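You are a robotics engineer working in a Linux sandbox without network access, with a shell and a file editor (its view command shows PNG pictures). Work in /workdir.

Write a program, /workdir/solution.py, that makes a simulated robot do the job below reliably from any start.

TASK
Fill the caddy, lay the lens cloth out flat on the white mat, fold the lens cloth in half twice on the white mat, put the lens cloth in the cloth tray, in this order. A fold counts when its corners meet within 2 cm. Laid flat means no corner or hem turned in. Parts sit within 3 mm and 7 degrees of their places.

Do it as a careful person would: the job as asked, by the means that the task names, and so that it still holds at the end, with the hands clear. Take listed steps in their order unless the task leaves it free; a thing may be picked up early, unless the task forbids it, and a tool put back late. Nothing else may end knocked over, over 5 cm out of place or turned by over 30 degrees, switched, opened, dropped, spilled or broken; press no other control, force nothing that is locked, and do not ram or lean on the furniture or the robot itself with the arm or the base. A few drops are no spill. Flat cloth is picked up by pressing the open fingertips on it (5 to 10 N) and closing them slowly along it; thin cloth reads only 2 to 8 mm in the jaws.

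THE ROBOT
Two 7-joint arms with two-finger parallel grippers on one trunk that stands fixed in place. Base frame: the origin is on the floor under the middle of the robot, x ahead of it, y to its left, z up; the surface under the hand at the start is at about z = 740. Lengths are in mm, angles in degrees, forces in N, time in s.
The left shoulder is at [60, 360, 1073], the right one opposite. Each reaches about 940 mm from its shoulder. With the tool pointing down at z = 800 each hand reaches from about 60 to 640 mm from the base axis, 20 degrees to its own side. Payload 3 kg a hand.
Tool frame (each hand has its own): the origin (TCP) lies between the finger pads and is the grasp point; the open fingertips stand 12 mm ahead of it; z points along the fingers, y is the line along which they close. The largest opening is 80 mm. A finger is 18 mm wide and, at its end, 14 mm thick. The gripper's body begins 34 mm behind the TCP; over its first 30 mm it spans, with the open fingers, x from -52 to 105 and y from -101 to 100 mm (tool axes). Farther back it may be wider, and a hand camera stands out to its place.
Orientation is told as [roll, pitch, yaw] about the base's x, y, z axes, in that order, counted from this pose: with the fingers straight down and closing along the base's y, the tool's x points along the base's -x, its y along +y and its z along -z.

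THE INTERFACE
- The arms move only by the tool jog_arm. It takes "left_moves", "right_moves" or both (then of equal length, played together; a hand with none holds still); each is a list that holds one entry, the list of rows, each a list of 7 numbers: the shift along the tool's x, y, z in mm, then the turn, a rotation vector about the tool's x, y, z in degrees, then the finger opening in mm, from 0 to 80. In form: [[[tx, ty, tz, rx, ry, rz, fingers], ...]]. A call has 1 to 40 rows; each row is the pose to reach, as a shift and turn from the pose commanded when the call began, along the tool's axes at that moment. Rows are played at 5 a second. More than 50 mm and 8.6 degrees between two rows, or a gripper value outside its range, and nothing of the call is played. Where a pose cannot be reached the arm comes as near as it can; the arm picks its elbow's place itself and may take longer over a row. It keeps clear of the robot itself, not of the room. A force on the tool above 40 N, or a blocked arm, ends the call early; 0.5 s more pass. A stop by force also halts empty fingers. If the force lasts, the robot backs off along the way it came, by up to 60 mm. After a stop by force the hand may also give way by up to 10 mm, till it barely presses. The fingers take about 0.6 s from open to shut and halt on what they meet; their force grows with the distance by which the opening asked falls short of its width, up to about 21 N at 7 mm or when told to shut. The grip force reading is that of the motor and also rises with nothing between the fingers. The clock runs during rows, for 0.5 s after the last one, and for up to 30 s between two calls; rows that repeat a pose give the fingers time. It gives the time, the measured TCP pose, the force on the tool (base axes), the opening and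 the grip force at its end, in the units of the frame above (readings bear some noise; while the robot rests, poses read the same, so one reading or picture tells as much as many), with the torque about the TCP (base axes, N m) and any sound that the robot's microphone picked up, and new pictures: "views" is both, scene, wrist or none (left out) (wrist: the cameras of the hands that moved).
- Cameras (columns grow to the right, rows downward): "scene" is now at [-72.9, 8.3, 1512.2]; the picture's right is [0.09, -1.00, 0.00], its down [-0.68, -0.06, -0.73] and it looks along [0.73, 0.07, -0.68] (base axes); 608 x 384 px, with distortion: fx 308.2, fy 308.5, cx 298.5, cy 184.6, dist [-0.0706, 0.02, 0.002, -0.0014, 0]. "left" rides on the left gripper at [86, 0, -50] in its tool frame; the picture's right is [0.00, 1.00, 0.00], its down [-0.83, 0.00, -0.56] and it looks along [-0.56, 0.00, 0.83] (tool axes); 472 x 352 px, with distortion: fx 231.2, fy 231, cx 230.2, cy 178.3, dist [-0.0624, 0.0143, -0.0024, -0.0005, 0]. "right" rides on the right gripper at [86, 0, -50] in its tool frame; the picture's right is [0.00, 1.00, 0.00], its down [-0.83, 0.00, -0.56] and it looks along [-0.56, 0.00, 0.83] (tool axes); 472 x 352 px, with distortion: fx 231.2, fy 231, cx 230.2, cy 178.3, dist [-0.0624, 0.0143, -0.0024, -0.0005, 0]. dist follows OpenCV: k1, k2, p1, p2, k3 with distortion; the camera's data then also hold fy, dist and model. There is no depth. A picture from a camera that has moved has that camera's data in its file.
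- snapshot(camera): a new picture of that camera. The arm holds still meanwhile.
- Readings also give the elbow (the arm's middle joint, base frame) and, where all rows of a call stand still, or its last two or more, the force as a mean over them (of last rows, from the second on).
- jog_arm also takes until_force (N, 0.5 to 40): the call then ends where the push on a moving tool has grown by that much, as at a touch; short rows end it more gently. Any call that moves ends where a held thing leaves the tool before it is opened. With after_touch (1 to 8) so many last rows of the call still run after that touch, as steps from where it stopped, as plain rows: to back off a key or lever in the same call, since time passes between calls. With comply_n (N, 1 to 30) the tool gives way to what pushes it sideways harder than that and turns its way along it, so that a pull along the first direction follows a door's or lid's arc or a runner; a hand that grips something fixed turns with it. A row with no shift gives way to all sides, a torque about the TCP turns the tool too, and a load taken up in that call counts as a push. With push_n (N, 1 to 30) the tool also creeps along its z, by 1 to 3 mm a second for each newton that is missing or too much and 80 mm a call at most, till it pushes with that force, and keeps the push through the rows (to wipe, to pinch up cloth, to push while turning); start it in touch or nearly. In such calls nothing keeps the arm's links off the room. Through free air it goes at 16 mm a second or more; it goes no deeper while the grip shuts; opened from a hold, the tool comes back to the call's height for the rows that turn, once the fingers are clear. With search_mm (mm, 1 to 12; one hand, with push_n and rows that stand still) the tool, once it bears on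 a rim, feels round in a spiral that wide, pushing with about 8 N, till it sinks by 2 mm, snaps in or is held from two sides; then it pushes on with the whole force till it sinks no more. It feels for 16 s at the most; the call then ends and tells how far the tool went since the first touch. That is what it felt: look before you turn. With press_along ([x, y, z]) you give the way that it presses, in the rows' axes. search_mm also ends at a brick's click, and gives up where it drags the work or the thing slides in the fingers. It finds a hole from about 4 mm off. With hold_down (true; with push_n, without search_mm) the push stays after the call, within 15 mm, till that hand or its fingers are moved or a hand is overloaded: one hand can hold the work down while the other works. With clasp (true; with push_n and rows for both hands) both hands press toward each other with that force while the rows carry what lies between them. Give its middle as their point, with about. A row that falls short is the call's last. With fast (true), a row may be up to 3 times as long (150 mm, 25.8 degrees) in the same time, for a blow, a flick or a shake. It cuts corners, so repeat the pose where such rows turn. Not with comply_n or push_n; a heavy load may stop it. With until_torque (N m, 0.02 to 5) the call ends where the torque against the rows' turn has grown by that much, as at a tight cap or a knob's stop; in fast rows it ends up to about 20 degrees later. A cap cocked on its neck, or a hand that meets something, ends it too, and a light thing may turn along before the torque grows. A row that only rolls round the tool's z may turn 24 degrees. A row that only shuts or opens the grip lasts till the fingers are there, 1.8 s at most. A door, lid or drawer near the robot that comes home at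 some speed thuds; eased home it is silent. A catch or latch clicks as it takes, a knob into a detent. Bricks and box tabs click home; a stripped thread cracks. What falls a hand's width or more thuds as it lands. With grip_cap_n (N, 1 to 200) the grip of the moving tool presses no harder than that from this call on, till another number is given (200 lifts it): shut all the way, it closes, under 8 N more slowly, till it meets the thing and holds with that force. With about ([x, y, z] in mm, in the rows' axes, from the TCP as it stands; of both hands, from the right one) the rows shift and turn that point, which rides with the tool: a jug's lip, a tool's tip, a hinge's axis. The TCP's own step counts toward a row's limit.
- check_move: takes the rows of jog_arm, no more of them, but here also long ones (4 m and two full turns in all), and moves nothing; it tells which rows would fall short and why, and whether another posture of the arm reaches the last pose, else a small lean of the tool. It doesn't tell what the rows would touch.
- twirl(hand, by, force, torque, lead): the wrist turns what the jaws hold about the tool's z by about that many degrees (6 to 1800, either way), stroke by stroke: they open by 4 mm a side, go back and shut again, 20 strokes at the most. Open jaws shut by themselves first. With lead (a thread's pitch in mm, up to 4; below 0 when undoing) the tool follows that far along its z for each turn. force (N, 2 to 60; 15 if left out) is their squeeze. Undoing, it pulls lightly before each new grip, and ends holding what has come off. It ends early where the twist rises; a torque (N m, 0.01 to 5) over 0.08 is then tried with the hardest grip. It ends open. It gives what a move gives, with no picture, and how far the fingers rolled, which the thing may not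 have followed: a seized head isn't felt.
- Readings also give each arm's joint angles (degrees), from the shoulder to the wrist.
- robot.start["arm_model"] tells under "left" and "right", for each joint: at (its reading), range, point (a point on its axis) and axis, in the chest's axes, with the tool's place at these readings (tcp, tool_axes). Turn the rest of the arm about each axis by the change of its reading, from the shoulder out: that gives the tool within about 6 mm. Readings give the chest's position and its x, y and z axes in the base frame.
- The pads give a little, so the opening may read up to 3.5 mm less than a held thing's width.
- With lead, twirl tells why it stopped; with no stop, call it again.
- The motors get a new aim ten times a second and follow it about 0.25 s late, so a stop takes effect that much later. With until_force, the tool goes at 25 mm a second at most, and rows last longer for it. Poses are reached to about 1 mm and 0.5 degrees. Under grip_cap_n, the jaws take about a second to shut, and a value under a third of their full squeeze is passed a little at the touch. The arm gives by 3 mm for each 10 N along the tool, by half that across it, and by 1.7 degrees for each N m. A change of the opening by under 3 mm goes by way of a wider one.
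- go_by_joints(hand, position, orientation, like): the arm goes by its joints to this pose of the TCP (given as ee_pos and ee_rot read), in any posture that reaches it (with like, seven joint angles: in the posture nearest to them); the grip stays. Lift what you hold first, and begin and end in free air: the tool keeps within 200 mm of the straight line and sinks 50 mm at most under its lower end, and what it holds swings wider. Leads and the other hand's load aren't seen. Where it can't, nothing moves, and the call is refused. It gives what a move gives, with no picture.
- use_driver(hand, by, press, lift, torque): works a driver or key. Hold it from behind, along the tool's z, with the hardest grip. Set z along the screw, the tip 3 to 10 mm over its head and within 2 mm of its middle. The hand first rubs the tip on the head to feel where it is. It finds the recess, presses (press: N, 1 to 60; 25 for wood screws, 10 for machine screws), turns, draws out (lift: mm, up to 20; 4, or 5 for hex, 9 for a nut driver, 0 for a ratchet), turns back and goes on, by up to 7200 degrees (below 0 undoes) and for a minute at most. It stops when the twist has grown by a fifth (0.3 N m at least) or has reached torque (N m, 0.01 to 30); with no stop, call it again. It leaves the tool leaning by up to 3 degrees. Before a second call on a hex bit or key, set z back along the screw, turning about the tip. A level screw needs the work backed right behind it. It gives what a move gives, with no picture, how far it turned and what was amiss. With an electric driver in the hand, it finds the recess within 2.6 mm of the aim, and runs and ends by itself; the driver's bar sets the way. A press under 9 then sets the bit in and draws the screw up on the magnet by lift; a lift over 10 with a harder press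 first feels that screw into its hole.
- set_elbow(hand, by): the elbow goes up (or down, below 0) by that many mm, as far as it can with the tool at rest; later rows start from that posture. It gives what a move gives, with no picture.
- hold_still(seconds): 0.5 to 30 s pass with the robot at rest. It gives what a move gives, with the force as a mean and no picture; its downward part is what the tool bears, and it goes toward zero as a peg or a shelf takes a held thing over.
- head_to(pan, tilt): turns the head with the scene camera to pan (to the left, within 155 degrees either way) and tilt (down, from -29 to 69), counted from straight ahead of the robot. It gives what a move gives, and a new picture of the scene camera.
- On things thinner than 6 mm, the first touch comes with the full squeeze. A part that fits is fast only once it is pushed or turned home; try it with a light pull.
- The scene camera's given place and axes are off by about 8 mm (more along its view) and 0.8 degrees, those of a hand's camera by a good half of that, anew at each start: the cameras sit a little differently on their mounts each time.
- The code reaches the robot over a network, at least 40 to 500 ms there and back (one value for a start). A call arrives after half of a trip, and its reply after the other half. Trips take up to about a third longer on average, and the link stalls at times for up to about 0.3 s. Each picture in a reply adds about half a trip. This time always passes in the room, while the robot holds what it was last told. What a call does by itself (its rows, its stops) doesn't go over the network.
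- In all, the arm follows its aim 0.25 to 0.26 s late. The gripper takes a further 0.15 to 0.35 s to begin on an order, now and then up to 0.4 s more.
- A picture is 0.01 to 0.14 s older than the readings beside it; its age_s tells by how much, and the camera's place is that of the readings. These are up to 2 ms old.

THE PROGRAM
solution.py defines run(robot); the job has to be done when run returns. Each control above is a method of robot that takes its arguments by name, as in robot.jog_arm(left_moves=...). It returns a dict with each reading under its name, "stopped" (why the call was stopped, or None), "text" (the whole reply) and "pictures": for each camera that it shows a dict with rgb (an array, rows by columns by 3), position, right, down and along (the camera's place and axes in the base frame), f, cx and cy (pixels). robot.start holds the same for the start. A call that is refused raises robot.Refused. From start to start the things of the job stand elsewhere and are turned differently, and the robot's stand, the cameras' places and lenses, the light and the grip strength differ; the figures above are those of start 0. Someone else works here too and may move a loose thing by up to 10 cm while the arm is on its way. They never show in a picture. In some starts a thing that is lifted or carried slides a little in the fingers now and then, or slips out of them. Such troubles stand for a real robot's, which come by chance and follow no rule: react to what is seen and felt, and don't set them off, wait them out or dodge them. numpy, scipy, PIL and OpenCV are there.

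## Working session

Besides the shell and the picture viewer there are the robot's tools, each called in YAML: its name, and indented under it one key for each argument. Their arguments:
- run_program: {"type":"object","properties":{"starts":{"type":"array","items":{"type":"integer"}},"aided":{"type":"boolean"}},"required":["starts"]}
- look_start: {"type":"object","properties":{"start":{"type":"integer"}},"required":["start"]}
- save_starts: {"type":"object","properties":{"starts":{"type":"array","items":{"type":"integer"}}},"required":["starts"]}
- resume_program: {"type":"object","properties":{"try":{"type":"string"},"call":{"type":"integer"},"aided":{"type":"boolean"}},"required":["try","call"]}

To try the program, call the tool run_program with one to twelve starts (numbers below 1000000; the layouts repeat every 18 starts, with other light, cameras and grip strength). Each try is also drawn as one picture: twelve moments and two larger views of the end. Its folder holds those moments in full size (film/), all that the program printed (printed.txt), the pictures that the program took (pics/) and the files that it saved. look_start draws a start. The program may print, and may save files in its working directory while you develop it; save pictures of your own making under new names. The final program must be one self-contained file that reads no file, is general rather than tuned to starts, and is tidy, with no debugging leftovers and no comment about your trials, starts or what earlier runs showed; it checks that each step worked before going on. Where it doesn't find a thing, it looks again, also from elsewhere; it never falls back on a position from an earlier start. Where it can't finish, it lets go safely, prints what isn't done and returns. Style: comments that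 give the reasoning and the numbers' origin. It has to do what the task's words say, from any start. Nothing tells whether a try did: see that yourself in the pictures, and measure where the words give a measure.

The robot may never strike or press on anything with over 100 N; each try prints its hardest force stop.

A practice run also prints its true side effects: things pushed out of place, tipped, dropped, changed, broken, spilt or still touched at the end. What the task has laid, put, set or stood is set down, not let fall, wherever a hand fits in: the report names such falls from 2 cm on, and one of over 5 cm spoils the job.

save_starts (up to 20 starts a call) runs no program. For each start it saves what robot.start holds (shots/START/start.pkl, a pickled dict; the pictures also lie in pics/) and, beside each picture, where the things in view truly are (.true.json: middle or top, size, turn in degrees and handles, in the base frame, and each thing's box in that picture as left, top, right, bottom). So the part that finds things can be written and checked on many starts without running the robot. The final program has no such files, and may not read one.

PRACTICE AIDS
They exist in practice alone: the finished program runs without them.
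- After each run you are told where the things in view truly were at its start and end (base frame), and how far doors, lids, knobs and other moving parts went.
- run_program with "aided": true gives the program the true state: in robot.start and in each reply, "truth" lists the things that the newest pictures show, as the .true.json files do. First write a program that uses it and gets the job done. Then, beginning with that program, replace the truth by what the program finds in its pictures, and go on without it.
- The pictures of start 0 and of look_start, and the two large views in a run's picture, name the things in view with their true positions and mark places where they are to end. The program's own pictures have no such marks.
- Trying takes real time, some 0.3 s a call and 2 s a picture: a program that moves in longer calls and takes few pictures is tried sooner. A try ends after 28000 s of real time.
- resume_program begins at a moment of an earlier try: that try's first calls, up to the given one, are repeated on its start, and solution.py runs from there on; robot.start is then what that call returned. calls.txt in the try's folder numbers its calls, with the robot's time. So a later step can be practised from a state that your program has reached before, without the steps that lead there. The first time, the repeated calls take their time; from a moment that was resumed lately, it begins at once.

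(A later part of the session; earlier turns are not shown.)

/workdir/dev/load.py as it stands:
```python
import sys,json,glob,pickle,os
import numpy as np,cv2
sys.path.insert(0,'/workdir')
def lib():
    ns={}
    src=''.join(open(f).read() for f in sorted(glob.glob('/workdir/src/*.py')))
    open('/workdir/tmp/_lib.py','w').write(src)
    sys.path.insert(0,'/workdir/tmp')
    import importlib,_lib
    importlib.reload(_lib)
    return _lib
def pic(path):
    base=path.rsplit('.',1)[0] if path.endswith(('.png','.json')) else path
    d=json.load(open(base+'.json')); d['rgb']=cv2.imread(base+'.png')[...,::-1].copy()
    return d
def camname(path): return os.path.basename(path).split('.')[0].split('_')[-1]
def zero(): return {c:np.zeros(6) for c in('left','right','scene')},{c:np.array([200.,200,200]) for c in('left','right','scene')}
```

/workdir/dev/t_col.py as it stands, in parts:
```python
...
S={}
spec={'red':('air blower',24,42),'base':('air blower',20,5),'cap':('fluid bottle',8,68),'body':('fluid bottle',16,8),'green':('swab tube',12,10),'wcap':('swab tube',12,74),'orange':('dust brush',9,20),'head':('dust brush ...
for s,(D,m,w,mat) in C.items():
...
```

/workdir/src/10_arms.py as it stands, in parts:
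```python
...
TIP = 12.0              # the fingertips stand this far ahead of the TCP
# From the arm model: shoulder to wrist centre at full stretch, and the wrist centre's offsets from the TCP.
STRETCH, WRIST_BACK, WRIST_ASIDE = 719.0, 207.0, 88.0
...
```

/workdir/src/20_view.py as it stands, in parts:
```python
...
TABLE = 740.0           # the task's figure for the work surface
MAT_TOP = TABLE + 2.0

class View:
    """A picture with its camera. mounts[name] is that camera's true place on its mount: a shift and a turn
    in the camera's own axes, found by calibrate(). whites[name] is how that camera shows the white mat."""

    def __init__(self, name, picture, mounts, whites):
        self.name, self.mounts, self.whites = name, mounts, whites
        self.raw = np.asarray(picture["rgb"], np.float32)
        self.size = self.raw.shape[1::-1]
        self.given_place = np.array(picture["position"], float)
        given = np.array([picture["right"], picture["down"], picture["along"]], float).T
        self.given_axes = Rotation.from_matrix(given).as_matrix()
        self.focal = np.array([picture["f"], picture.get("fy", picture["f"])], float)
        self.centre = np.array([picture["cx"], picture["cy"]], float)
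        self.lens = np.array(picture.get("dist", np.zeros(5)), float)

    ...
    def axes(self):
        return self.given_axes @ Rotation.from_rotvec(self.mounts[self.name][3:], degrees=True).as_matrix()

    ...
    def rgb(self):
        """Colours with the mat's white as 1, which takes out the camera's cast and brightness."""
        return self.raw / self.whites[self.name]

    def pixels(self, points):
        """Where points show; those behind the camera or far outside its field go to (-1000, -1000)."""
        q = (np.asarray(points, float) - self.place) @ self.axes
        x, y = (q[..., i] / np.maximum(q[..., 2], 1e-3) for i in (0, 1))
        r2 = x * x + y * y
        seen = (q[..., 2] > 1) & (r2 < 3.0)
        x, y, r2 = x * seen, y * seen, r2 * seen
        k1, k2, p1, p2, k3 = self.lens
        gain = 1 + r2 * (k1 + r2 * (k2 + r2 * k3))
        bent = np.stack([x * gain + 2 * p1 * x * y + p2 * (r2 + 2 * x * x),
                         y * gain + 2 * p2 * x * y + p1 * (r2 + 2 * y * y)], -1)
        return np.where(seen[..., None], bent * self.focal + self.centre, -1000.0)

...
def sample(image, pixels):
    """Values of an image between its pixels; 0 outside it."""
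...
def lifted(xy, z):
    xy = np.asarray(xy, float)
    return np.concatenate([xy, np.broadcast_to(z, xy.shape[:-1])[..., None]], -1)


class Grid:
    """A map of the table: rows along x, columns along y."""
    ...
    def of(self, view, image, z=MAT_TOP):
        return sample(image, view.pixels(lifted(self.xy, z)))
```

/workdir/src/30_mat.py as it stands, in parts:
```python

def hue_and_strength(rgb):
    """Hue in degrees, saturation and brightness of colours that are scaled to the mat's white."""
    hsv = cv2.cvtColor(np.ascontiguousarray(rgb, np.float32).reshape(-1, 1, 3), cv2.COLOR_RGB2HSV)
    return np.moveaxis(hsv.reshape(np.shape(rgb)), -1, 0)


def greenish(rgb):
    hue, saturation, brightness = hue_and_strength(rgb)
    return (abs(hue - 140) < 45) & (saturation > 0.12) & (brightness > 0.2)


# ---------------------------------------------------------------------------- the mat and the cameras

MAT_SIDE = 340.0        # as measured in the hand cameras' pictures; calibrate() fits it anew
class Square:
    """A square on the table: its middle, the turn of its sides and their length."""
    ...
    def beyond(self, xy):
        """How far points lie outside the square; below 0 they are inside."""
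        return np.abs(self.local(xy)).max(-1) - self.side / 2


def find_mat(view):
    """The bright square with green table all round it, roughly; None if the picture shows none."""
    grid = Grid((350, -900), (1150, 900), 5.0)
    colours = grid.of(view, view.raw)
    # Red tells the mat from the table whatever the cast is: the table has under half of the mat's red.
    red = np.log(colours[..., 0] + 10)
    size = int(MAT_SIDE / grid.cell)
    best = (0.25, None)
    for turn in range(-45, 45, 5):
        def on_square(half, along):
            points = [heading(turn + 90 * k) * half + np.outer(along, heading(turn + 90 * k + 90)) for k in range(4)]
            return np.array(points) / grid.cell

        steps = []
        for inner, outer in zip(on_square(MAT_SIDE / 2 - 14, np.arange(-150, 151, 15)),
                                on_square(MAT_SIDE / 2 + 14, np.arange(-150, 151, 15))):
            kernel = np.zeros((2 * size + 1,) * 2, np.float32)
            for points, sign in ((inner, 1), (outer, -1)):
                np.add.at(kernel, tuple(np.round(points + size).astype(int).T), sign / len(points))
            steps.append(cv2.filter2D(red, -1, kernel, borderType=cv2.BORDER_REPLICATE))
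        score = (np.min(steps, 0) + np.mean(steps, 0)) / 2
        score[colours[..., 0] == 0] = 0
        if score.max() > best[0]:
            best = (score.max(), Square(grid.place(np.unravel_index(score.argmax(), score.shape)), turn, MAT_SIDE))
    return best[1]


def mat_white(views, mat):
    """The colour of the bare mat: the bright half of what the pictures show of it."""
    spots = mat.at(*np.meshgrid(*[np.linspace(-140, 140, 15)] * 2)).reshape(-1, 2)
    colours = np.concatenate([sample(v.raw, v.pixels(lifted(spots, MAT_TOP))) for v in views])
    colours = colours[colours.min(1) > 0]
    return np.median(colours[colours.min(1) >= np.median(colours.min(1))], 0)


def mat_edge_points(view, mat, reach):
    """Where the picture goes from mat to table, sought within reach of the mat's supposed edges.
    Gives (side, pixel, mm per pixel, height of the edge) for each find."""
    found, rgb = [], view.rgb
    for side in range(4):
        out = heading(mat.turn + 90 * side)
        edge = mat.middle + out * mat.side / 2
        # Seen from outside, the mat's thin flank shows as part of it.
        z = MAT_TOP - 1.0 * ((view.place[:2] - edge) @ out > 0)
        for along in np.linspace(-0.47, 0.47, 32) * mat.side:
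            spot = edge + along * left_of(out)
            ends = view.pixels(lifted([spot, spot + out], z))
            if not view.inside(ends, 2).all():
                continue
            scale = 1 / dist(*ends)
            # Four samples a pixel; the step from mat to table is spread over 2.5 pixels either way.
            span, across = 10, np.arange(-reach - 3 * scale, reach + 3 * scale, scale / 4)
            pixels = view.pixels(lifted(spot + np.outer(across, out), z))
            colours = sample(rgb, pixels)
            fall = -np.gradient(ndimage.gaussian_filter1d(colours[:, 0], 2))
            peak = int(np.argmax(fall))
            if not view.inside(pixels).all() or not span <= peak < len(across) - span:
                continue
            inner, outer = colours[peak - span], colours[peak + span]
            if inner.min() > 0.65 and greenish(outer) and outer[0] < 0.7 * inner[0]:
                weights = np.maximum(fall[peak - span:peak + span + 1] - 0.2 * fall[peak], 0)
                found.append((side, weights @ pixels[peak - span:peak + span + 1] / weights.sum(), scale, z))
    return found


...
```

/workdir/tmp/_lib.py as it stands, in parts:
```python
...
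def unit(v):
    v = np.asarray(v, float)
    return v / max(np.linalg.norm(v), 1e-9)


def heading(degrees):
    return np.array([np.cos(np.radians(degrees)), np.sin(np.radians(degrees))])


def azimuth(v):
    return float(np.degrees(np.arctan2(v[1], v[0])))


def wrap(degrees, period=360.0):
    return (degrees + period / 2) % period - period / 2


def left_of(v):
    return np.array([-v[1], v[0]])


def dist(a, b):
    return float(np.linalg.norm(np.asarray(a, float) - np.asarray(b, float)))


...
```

```bash
cd /workdir; python3 - <<'EOF'
s=open('src/30_mat.py').read()
a=s.index('def hue_and_strength'); b=s.index('# ------')
s=s[:a].rstrip('\n')+'\n'+s[b:]
s=s.replace('greenish(outer)','is_colour(outer, "table")')
a=s.index('    size = int(MAT_SIDE / grid.cell)'); b=s.index('def mat_white')
s=s[:a]+'''    along = np.arange(-150, 151, 15)
    best = (0.25, None)
    for turn in range(-45, 45, 5):
        steps = []
        for out in heading(turn + 90 * np.arange(4)).T:
            edge = out * MAT_SIDE / 2 + np.outer(along, left_of(out))
            steps.append(grid.mean_at(red, edge - 14 * out) - grid.mean_at(red, edge + 14 * out))
        score, middle = grid.peak((np.min(steps, 0) + np.mean(steps, 0)) / 2 * (colours[..., 0] > 0))
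        if score > best[0]:
            best = (score, Square(middle, turn, MAT_SIDE))
    return best[1]


'''+s[b:]
open('src/30_mat.py','w').write(s)
s=open('src/20_view.py').read()
s=s.replace('''class View:
''','''# Hue, its tolerance, least and most saturation, least and most brightness, with the mat as white. The hues were
# read from pictures of the things; they stay within 3 degrees under all lights.
COLOURS = {
    "red": (3, 12, 0.45, 1, 0.15, 9), "orange": (29, 8, 0.55, 1, 0.2, 9), "yellow": (47, 9, 0.42, 1, 0.16, 9),
    "green": (136, 20, 0.38, 1, 0.14, 0.7), "blue": (218, 12, 0.42, 1, 0.22, 9), "dark": (0, 180, 0, 1, 0.01, 0.3),
    "white": (0, 180, 0, 0.14, 0.4, 9), "grey": (0, 180, 0, 0.11, 0.2, 9), "table": (138, 40, 0.12, 0.4, 0.2, 9),
}


def is_colour(rgb, name):
    hsv = cv2.cvtColor(np.ascontiguousarray(rgb, np.float32).reshape(-1, 1, 3), cv2.COLOR_RGB2HSV)
    hue, saturation, brightness = np.moveaxis(hsv.reshape(np.shape(rgb)), -1, 0)
    middle, tolerance, pale, rich, dim, bright = COLOURS[name]
    return ((abs(wrap(hue - middle)) <= tolerance) & (pale <= saturation) & (saturation <= rich)
            & (dim <= brightness) & (brightness <= bright))


class View:
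''')
s=s.replace('''    def __init__(self, name, picture, mounts, whites):
        self.name, self.mounts, self.whites = name, mounts, whites
''','''    def __init__(self, name, picture, mounts, whites, tool=None, opening=80.0):
        self.name, self.mounts, self.whites = name, mounts, whites
        self.tool, self.opening, self.masks = tool, opening, {}
''')
s=s.replace('''    def pixels(self, points):
''','''    def mask(self, colour):
        """1 where the picture has that colour. "clear" is where the hand's own fingers hide nothing."""
        if colour not in self.masks:
            found = self._clear() if colour == "clear" else is_colour(self.rgb, colour)
            self.masks[colour] = found.astype(np.float32)
        return self.masks[colour]

    def _clear(self):
        clear = np.zeros(self.raw.shape[:2], np.uint8)
        clear[2:-2, 2:-2] = 1
        for sign, (near, far) in itertools.product((-1, 1), zip(FINGER, FINGER[1:])) if self.tool is not None else ():
            block = [(x, sign * (self.opening / 2 + y), z) for z, half, inner, outer in (near, far)
                     for x in (-half - 1, half + 1) for y in (inner - 1, outer + 1)]
            corners = self.pixels(self.tool[:3] + np.array(block) @ axes(self.tool).T)
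            cv2.fillConvexPoly(clear, cv2.convexHull(np.round(corners[corners[:, 0] > -999]).astype(np.int32)), 0)
        return clear

    def pixels(self, points):
''')
s=s.replace('''        return sample(image, view.pixels(lifted(self.xy, z)))
''','''        return sample(image, view.pixels(lifted(self.xy, z)))

    def share(self, views, colour, z=MAT_TOP):
        """In what share of the pictures that show a place it has that colour; 0 where none shows it."""
        hits, shown = 0.0, 0.0
        for view in views:
            pixels = view.pixels(lifted(self.xy, z))
            hits += sample(view.mask(colour) * view.mask("clear"), pixels)
            shown += sample(view.mask("clear"), pixels)
        return hits / np.maximum(shown, 1)

    def mean_at(self, image, offsets):
        """For each place, the mean of the map at these offsets from it."""
        cells = np.round(np.asarray(offsets) / self.cell).astype(int)
        size = np.abs(cells).max()
        kernel = np.zeros((2 * size + 1,) * 2, np.float32)
        np.add.at(kernel, tuple((cells + size).T), 1 / len(cells))
        return cv2.filter2D(image.astype(np.float32), -1, kernel, borderType=cv2.BORDER_REPLICATE)

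    def peak(self, image):
        return float(image.max()), self.place(np.unravel_index(image.argmax(), image.shape))


def turned(points, degrees):
    """Points, flat or in space, turned about the vertical."""
    points = np.array(points, float)
    points[..., :2] = points[..., :2] @ np.array([heading(degrees), heading(degrees + 90)])
    return points


def spread(*spans):
    """All combinations of the steps; each span is (most, step) and runs from -most to most."""
    return np.array(list(itertools.product(*[np.arange(-most, most + step / 2, step) for most, step in spans])))
''')
open('src/20_view.py','w').write(s)
s=open('src/10_arms.py').read()
s=s.replace('''# From the arm model''','''# Sections of a finger from its tip back: tool z, half its width, and how far its inner and outer faces lie outside
# the pad's plane. The tip's figures are the task's, the flare behind the pad was read from the hand cameras.
FINGER = ((13.0, 9.0, 0.0, 14.0), (-9.0, 9.0, 0.0, 16.0), (-34.0, 11.0, 2.0, 29.0))
# From the arm model''')
open('src/10_arms.py','w').write(s)
EOF
cat > src/40_parts.py <<'EOF'

# ---------------------------------------------------------------------------- the parts and the caddy

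WORK_AREA = ((500.0, -760.0), (960.0, 860.0))       # the table in front of the leaflet, as far as the hands reach


def circle(radius, count=24):
    return radius * heading(np.arange(count) * 360.0 / count).T


def lathed(*rings):
    return np.concatenate([lifted(circle(radius), z) for radius, z in rings])


def boxed(length, width, *heights):
    return np.array([(x * length / 2, y * width / 2, z) for x in (-1, 1) for y in (-1, 1) for z in heights], float)


class Part:
    """A part as convex pieces of one colour each, in its own frame: the origin under its foot, z up.

    mark is the colour by which it is sought, and the height of that colour's middle. It is gripped at the height
    grip, where it is width wide. place and axes tell where it was last seen.
    """

    def __init__(self, name, pieces, mark, grip, width, is_round=True):
        self.name, self.pieces, self.mark = name, pieces, mark
        self.grip, self.width, self.is_round = grip, width, is_round
        self.points = np.concatenate([p for _, p in pieces])
        self.height = self.points[:, 2].max()
        self.place, self.axes = None, np.eye(3)

    @property
    def upright(self):
        return self.axes[2, 2] > 0.9

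    def skin(self, place=None, part_axes=None):
        """Points on the part's surface, a few mm apart, where it is or would be."""
        blends = np.linspace(0, 1, 12)[:, None, None]
        points = [self.points]
        for _, piece in self.pieces:
            low, high = (piece[piece[:, 2] == pick(piece[:, 2])] for pick in (np.min, np.max))
            if not self.is_round:
                low, high = ((p * blends + p[[2, 3, 0, 1]] * (1 - blends)).reshape(-1, 3) for p in (low, high))
            points.append((low * blends + high * (1 - blends)).reshape(-1, 3))
        part_axes = self.axes if part_axes is None else part_axes
        return np.concatenate(points) @ part_axes.T + (self.place if place is None else place)


def make_parts():
    """The parts in the leaflet's order, which is also that of their sockets. The shapes were measured in level
    pictures; a piece without a colour is a top face, which shows by its edge alone. Each grip lies high enough
    for the palm, 34 behind the TCP, to pass over the part's own top and its neighbours in the caddy."""
    bulb = [(24 * np.cos(a), 42 + 32 * np.sin(a)) for a in np.radians(np.arange(-40, 81, 12))]
    return [
        Part("air blower", [("dark", lathed((20, 0), (20, 20))), ("red", lathed(*bulb)),
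                            ("dark", lathed((5.5, 73), (2.2, 108)))], ("red", 44), 88, 10),
        Part("fluid bottle", [("white", lathed((16, 0), (16, 50), (8.8, 60))),
                              ("blue", lathed((8.8, 60), (8.8, 70), (4, 84)))], ("blue", 70), 54, 32),
        Part("swab tube", [("green", lathed((12, 0), (12, 66))), ("white", lathed((12.8, 66), (12.8, 80))),
                           (None, lathed((12.8, 80)))], ("green", 16), 68, 25),
        Part("dust brush", [("orange", lathed((9, 0), (9, 37))), (None, lathed((7.5, 37), (7.5, 47))),
                            ("dark", lathed((7, 47), (8.8, 62), (6, 66)))], ("orange", 16), 54, 17),
        Part("tissue pack", [("blue", boxed(44, 18, 0, 60)), (None, boxed(44, 18, 60))], ("blue", 48), 52, 18, False),
    ]


def outline(view, part, place, part_axes):
    """Points on the part's visible outlines: their places, their pixels, the outward normals there, the colours."""
    eye_height = (view.place - place) @ part_axes[:, 2]
    places, pixels, normals, colours, nearer = [], [], [], [], []
    for colour, piece in sorted(part.pieces, key=lambda p: abs(p[1][:, 2].mean() - eye_height)):
        points = piece @ part_axes.T + place
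        shown = view.pixels(points).astype(np.float32)
        if shown.min() < -500:
            break
        order = cv2.convexHull(shown, returnPoints=False)[:, 0]
        ring = np.append(order, order[0])
        run = np.append(0, np.cumsum(np.linalg.norm(np.diff(shown[ring], axis=0), axis=1)))
        steps = np.linspace(0, run[-1], int(np.clip(run[-1] / 3, 12, 60)), endpoint=False) + 0.01
        for step, i in zip(steps, np.searchsorted(run, steps) - 1):
            a, b, share = ring[i], ring[i + 1], (step - run[i]) / (run[i + 1] - run[i])
            pixel = shown[a] + share * (shown[b] - shown[a])
            if all(cv2.pointPolygonTest(hull, pixel.tolist(), True) < 1 for hull in nearer):
                places.append(points[a] + share * (points[b] - points[a]))
                pixels.append(pixel)
                normals.append(-left_of(unit(shown[b] - shown[a])))
                colours.append(colour or "")
        nearer.append(shown[order])
    if not places:
        return np.zeros((0, 3)), np.zeros((0, 2)), np.zeros((0, 2)), np.array([])
    keep = sample(view.mask("clear"), np.array(pixels)) > 0.99
    return [np.array(a)[keep] for a in (places, pixels, normals, colours)]


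def colour_match(view, pixels, normals, colours):
    """The share of the outline that has the part's colour inside and not outside. White is left out, since it does
    not show on the mat."""
    hits, count = 0.0, 0
    for colour in sorted(set(colours) - {"", "white"}):
        at, step = pixels[..., colours == colour, :], 2.5 * normals[colours == colour]
        hits = hits + (sample(view.mask(colour), at - step) * (1 - sample(view.mask(colour), at + step))).sum(-1)
        count += len(step)
    return hits / max(count, 12) + np.zeros(pixels.shape[:-2])


def edge_match(view, pixels, normals, colours):
    """How sharply the picture changes across the outline; the root keeps strong edges from ruling alone."""
    smooth = cv2.GaussianBlur(view.rgb, (0, 0), 0.6)
    step = sample(smooth, pixels + 0.7 * normals) - sample(smooth, pixels - 0.7 * normals)
    return np.sqrt(np.linalg.norm(step, axis=-1)).mean(-1)


def nudged(view, part, place, part_axes, ways, trials, match, pivot):
    """Tries small moves of the part, and gives the best match with its place and axes.

    ways are shifts and turns about the pivot (rows of six numbers); trials tell how much of each to try.
    """
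    points, pixels, normals, colours = outline(view, part, place, part_axes)
    if len(points) < 12:
        return 0.0, place, part_axes
    slopes = [view.pixels(points + w[:3] + np.cross(np.radians(w[3:]), points - pivot)) - view.pixels(points)
              for w in ways]
    scores = match(view, pixels + np.tensordot(trials, slopes, 1), normals, colours)
    move = trials[scores >= 0.995 * scores.max()].mean(0) @ ways
    turn = Rotation.from_rotvec(move[3:], degrees=True).as_matrix()
    return float(scores.max()), pivot + move[:3] + turn @ (place - pivot), turn @ part_axes


def stances(part, lying):
    """The ways a part may rest: its axes, and the height of its foot's middle over the table."""
    if not lying:
        return [(turned(np.eye(3), a).T, 0.0) for a in ([0] if part.is_round else range(0, 180, 10))]
    flat = np.array([[0, -1, 0], [0, 0, -1], [1, 0, 0]], float)
    on_edge = np.array([[0, 0, 1], [0, -1, 0], [1, 0, 0]], float)
    ways = [flat] if part.is_round else [flat, on_edge]
    return [(turned(w, a).T, -(part.points @ w)[:, 2].min()) for w in ways
            for a in range(0, 360 if part.is_round else 180, 10)]


def fit_part(view, part, xy, ground, lying=False, span=12.0):
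    """The part with its mark near xy, fitted to one picture: the match from 0 to 1, its place and its axes."""
    on_table = np.eye(6)[[0, 1, 5]]
    best = (0.0, None, None)
    for part_axes, height in stances(part, lying):
        place = np.array([*(xy - part.mark[1] * part_axes[:2, 2]), ground + height])
        best = max(best, nudged(view, part, place, part_axes, on_table[:2], spread((span, 1.5), (span, 1.5)),
                                colour_match, place), key=lambda b: b[0])
    _, place, part_axes = best
    if best[0] < 0.25:
        return best
    for most, step in ((2.5, 0.5), (0.8, 0.2)):
        turns = (0, 1) if part.is_round and not lying else (3 * most, 3 * step)
        _, place, part_axes = nudged(view, part, place, part_axes, on_table, spread((most, step), (most, step), turns),
                                     edge_match, place + part_axes[:, 2] * part.height / 2)
    return float(colour_match(view, *outline(view, part, place, part_axes)[1:])), place, part_axes


def mark_spots(views, part, lying):
    """The likeliest places of the part's coloured mark on the table, best first."""
    grid = Grid(*WORK_AREA, 3.0)
    colour, height = part.mark
    heights = [part.points[:, 1].max()] if lying else [height - 8, height, height + 8]
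    score = ndimage.gaussian_filter(np.mean([grid.share(views, colour, TABLE + z) for z in heights], 0), 1.5)
    peaks = np.argwhere((score == ndimage.maximum_filter(score, 11)) & (score > 0.15))
    return [grid.place(p) for p in sorted(peaks, key=lambda p: -score[tuple(p)])]


class Caddy:
    """The caddy's middle and turn. Its y runs from the slot to the widest socket.

    Measured in pictures from above: the sockets' places along it, the radii of the rims' middles, the half sides
    of the slot's rim, and the heights of the rims and of the sockets' floors.
    """
    SOCKETS, RADII, SLOT = (92.0, 38.0, -9.0, -52.0, -95.0), (22.6, 18.6, 14.6, 11.7), (25.0, 12.2)
    RIM, FLOOR, HALF = TABLE + 23.6, TABLE + 6.0, (34.0, 120.0)

    def __init__(self, middle, turn):
        self.middle, self.turn = np.array(middle, float), float(turn)

    def socket(self, index):
        return self.middle + self.SOCKETS[index] * heading(self.turn + 90)

    def skin(self):
        return lifted(self.middle + turned(self.rims(0), self.turn), self.RIM)

    @classmethod
    def rims(cls, wider):
        rings = [circle(r + wider, 32) + [0, y] for r, y in zip(cls.RADII, cls.SOCKETS)]
        run, (a, b) = np.linspace(-0.8, 0.8, 10), cls.SLOT
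        walls = [np.c_[run * a, np.full(10, s * (b + wider))] for s in (-1, 1)]
        walls += [np.c_[np.full(10, s * (a + wider)), run * b] for s in (-1, 1)]
        return np.concatenate(rings + [w + [0, cls.SOCKETS[4]] for w in walls])


def find_caddy(views, mat):
    """A grey strip of the caddy's size with table on both long sides, roughly; None if there is none."""
    grid = Grid(*WORK_AREA, 4.0)
    off_mat = mat.beyond(grid.xy) > 5
    grey, green = grid.share(views, "grey", TABLE + 8) * off_mat, grid.share(views, "table", TABLE + 8)
    body = spread((24, 8), (112, 8))
    border = np.concatenate([spread((48, 96), (112, 8)), spread((24, 8), (132, 264))])
    fits = [(*grid.peak(grid.mean_at(grey, turned(body, a)) * grid.mean_at(green, turned(border, a))), a)
            for a in range(-90, 90, 6)]
    score, middle, turn = max(fits, key=lambda f: f[0])
    return Caddy(middle, turn) if score > 0.25 else None


def fit_caddy(views, rough):
    """Fits the rims, which are brighter than the walls on either side. Gives the caddy and that contrast."""
    greys = [cv2.GaussianBlur(v.rgb.mean(2), (0, 0), 0.5) for v in views]

    def contrast(middles, turn):
        total = 0.0
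        for view, grey in zip(views, greys):
            rim, inner, outer = (sample(grey, view.pixels(lifted(middles[:, None] + turned(Caddy.rims(d), turn),
                                                                 Caddy.RIM))) for d in (0, -2.8, 2.8))
            total += (np.clip(rim - inner, -0.2, 0.2) + np.clip(rim - outer, -0.2, 0.2)).mean(1) / 2
        return total / len(views)

    best, turns = (0.0, rough), [end + a for end in (0, 180) for a in np.arange(-7.5, 7.6, 1.5)]
    for shifts in (spread((18, 1.5), (18, 1.5)), spread((1.6, 0.2), (1.6, 0.2))):
        start, best = best[1], (0.0, best[1])
        for turn in turns:
            scores = contrast(start.middle + shifts, start.turn + turn)
            if scores.max() > best[0]:
                best = (float(scores.max()), Caddy(start.middle + shifts[scores.argmax()], wrap(start.turn + turn)))
        turns = np.arange(-1, 1.1, 0.2)
    return best[1], best[0]

EOF
cat > dev/t_parts.py <<'EOF'
import sys,time; sys.path.insert(0,'/workdir/dev')
from load import *
L=lib()
np.set_printoptions(suppress=True,precision=1,linewidth=200)
C=pickle.load(open('/workdir/tmp/cal.pkl','rb'))
E={}
for s,(D,m,w,mat) in C.items():
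    T={t['name']:t for t in D['scene'][2]}; mat=L.Square(*mat)
    V={k:L.View(c,p,m,w,tool) for k,(c,p,t,tool) in D.items()}
    use=[V[k] for k in('scene','l0','l1','l2')]
    t0=time.time(); K=np.array(T['white mat']['top'][:2])+[70,315]
    c=L.find_caddy(use,mat); c1,q=L.fit_caddy([V['k0']],c); c2,q2=L.fit_caddy([V['k2']],c)
    line=f'{s} caddy {c.middle-K} {c.turn} {c1.middle-K} {c1.turn:.1f} {q:.2f} {c2.middle-K} {c2.turn:.1f} {time.time()-t0:.1f}s'
    t0=time.time()
    for p in L.make_parts():
        t=T[p.name]; xy=np.array(t['centre'][:2]); sp=L.mark_spots(use,p,False)
        d=[L.dist(a,xy) for a in sp]; k=int(np.argmin(d))
        sc,pl,ax=L.fit_part(V[p.name],p,sp[k],t['foot_top_z'][0])
        E.setdefault(p.name,[]).append([*(ax.T@np.zeros(3))[:0],*L.turned(pl[:2]-xy,-V[p.name].tool[3]),sc])
        line+=f' | #{k}/{len(sp)} {d[k]:.0f} {sc:.2f}'+('' if p.is_round else f' {L.wrap(L.azimuth(ax[:,0])-t["yaw"],180):.1f}')
    print(line,f'{time.time()-t0:.1f}s')
np.set_printoptions(precision=2)
for n,e in E.items(): print(n,np.mean(e,0),np.std(e,0),np.abs(e).max(0))
v=V['swab tube']; im=(np.clip(v.rgb*220,0,255)*(0.5+0.5*v.mask('clear'))[...,None]).astype(np.uint8); im=cv2.resize(im[...,::-1],None,fx=3,fy=3,interpolation=cv2.INTER_CUBIC)
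for p in L.make_parts():
    t=T[p.name]; sc,pl,ax=L.fit_part(v,p,np.array(t['centre'][:2]),t['foot_top_z'][0]); print(p.name,sc)
    if pl is None: continue
    _,px,nn,_=L.outline(v,p,pl,ax)
    for a,n in zip(px,nn): cv2.line(im,tuple((a*3+1).astype(int)),tuple((a*3+1+n*4).astype(int)),(255,0,255),1)
cv2.imwrite('/workdir/tmp/a.png',im[::-1,::-1])
EOF
python3 dev/t_parts.py
```

```text
0 caddy [ 2. -3.] 0.0 [-0.4 -0.6] 0.2 0.19 [ 0.1 -0.6] 0.0 1.4s | #0/1 9 0.96 | #3/8 4 1.00 | #0/1 15 0.43 | #0/1 1 0.85 | #552/557 8 0.91 0.6 0.5s
1 caddy [2. 5.] 0.0 [-0.4  0.9] 0.2 0.17 [-0.6  1.4] 0.0 1.1s | #0/1 2 0.92 | #373/377 5 1.00 | #0/1 10 0.83 | #0/1 4 0.83 | #1022/1027 11 0.92 0.1 0.5s
2 caddy [2. 1.] 0.0 [-0.6  0.8] 0.2 0.19 [-0.8  0.4] 0.0 1.1s | #0/1 4 0.94 | #56/69 3 1.00 | #0/2 6 0.43 | #0/1 4 0.86 | #549/553 4 0.98 -0.3 0.5s
5 caddy [2. 1.] 0.0 [-0.8  0.1] 0.2 0.19 [-1.   0.1] 0.2 1.1s | #0/1 5 0.90 | #3/7 2 1.00 | #0/2 5 0.13 | #0/1 1 0.90 | #589/593 7 1.00 0.2 0.5s
6 caddy [2. 1.] 0.0 [ 0.5 -0.1] 0.0 0.19 [ 0.1 -0.3] 0.0 1.1s | #0/1 4 0.94 | #24/32 2 1.00 | #0/1 1 0.04 | #0/1 2 0.52 | #610/613 14 0.99 0.3 0.4s
7 caddy [2. 1.] 0.0 [-0.6 -0.1] 0.2 0.18 [-0.6 -0.7] 0.2 1.1s | #0/1 9 0.94 | #5/14 2 1.00 | #0/1 1 0.27 | #0/1 1 0.85 | #526/529 6 0.97 -0.2 0.5s
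8 caddy [2. 5.] 0.0 [-0.8 -0.2] 0.2 0.18 [-0.4 -0.4] 0.0 1.1s | #0/1 4 0.95 | #118/142 0 1.00 | #0/1 0 0.21 | #0/1 3 0.86 | #993/995 15 0.95 0.1 0.5s
9 caddy [2. 1.] 0.0 [0.9 0.1] 0.0 0.18 [ 0.7 -0.7] -0.2 1.2s | #0/1 3 0.91 | #6/12 1 1.00 | #0/1 0 0.41 | #0/1 2 0.77 | #620/624 4 0.99 -0.7 0.5s
10 caddy [2. 1.] 0.0 [0.1 0.6] 0.0 0.19 [0.3 0.3] -0.2 1.1s | #0/1 8 0.89 | #284/313 1 1.00 | #0/1 6 0.42 | #0/1 1 0.76 | #1083/1087 9 0.92 0.2 0.5s
11 caddy [2. 1.] 0.0 [ 0.1 -0.1] 0.0 0.17 [ 0.3 -0.5] 0.0 1.1s | #0/1 6 0.95 | #5/18 1 1.00 | #0/1 7 0.83 | #0/1 1 0.66 | #629/632 9 0.76 -1.8 0.4s
13 caddy [2. 3.] 0.0 [0.3 0.9] -0.2 0.17 [0.5 0.9] -0.2 1.1s | #0/1 2 0.93 | #3/6 2 1.00 | #0/1 7 0.39 | #0/1 0 0.85 | #526/531 13 0.98 -0.4 0.5s
14 caddy [2. 5.] 0.0 [-0.1  0.9] 0.2 0.16 [0.1 1.1] 0.2 1.2s | #0/1 8 0.90 | #43/108 2 1.00 | #0/1 3 0.62 | #0/1 2 0.85 | #673/676 11 0.96 0.0 0.5s
air blower [-0.52  0.36  0.93] [0.87 0.71 0.02] [2.25 1.5  0.96]
fluid bottle [0.26 0.42 1.  ] [0.99 0.56 0.  ] [1.71 1.46 1.  ]
swab tube [2.25 0.25 0.42] [4.02 0.72 0.24] [9.62 1.38 0.83]
dust brush [0.5  0.29 0.8 ] [0.61 0.67 0.1 ] [1.3  1.25 0.9 ]
tissue pack [-0.    0.15  0.94] [0.59 0.65 0.06] [1.   1.26 1.  ]
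air blower 0.85931396484375
fluid bottle 0.9819178581237793
swab tube 0.6177681684494019
dust brush 0.0
tissue pack 0.8465924859046936
```

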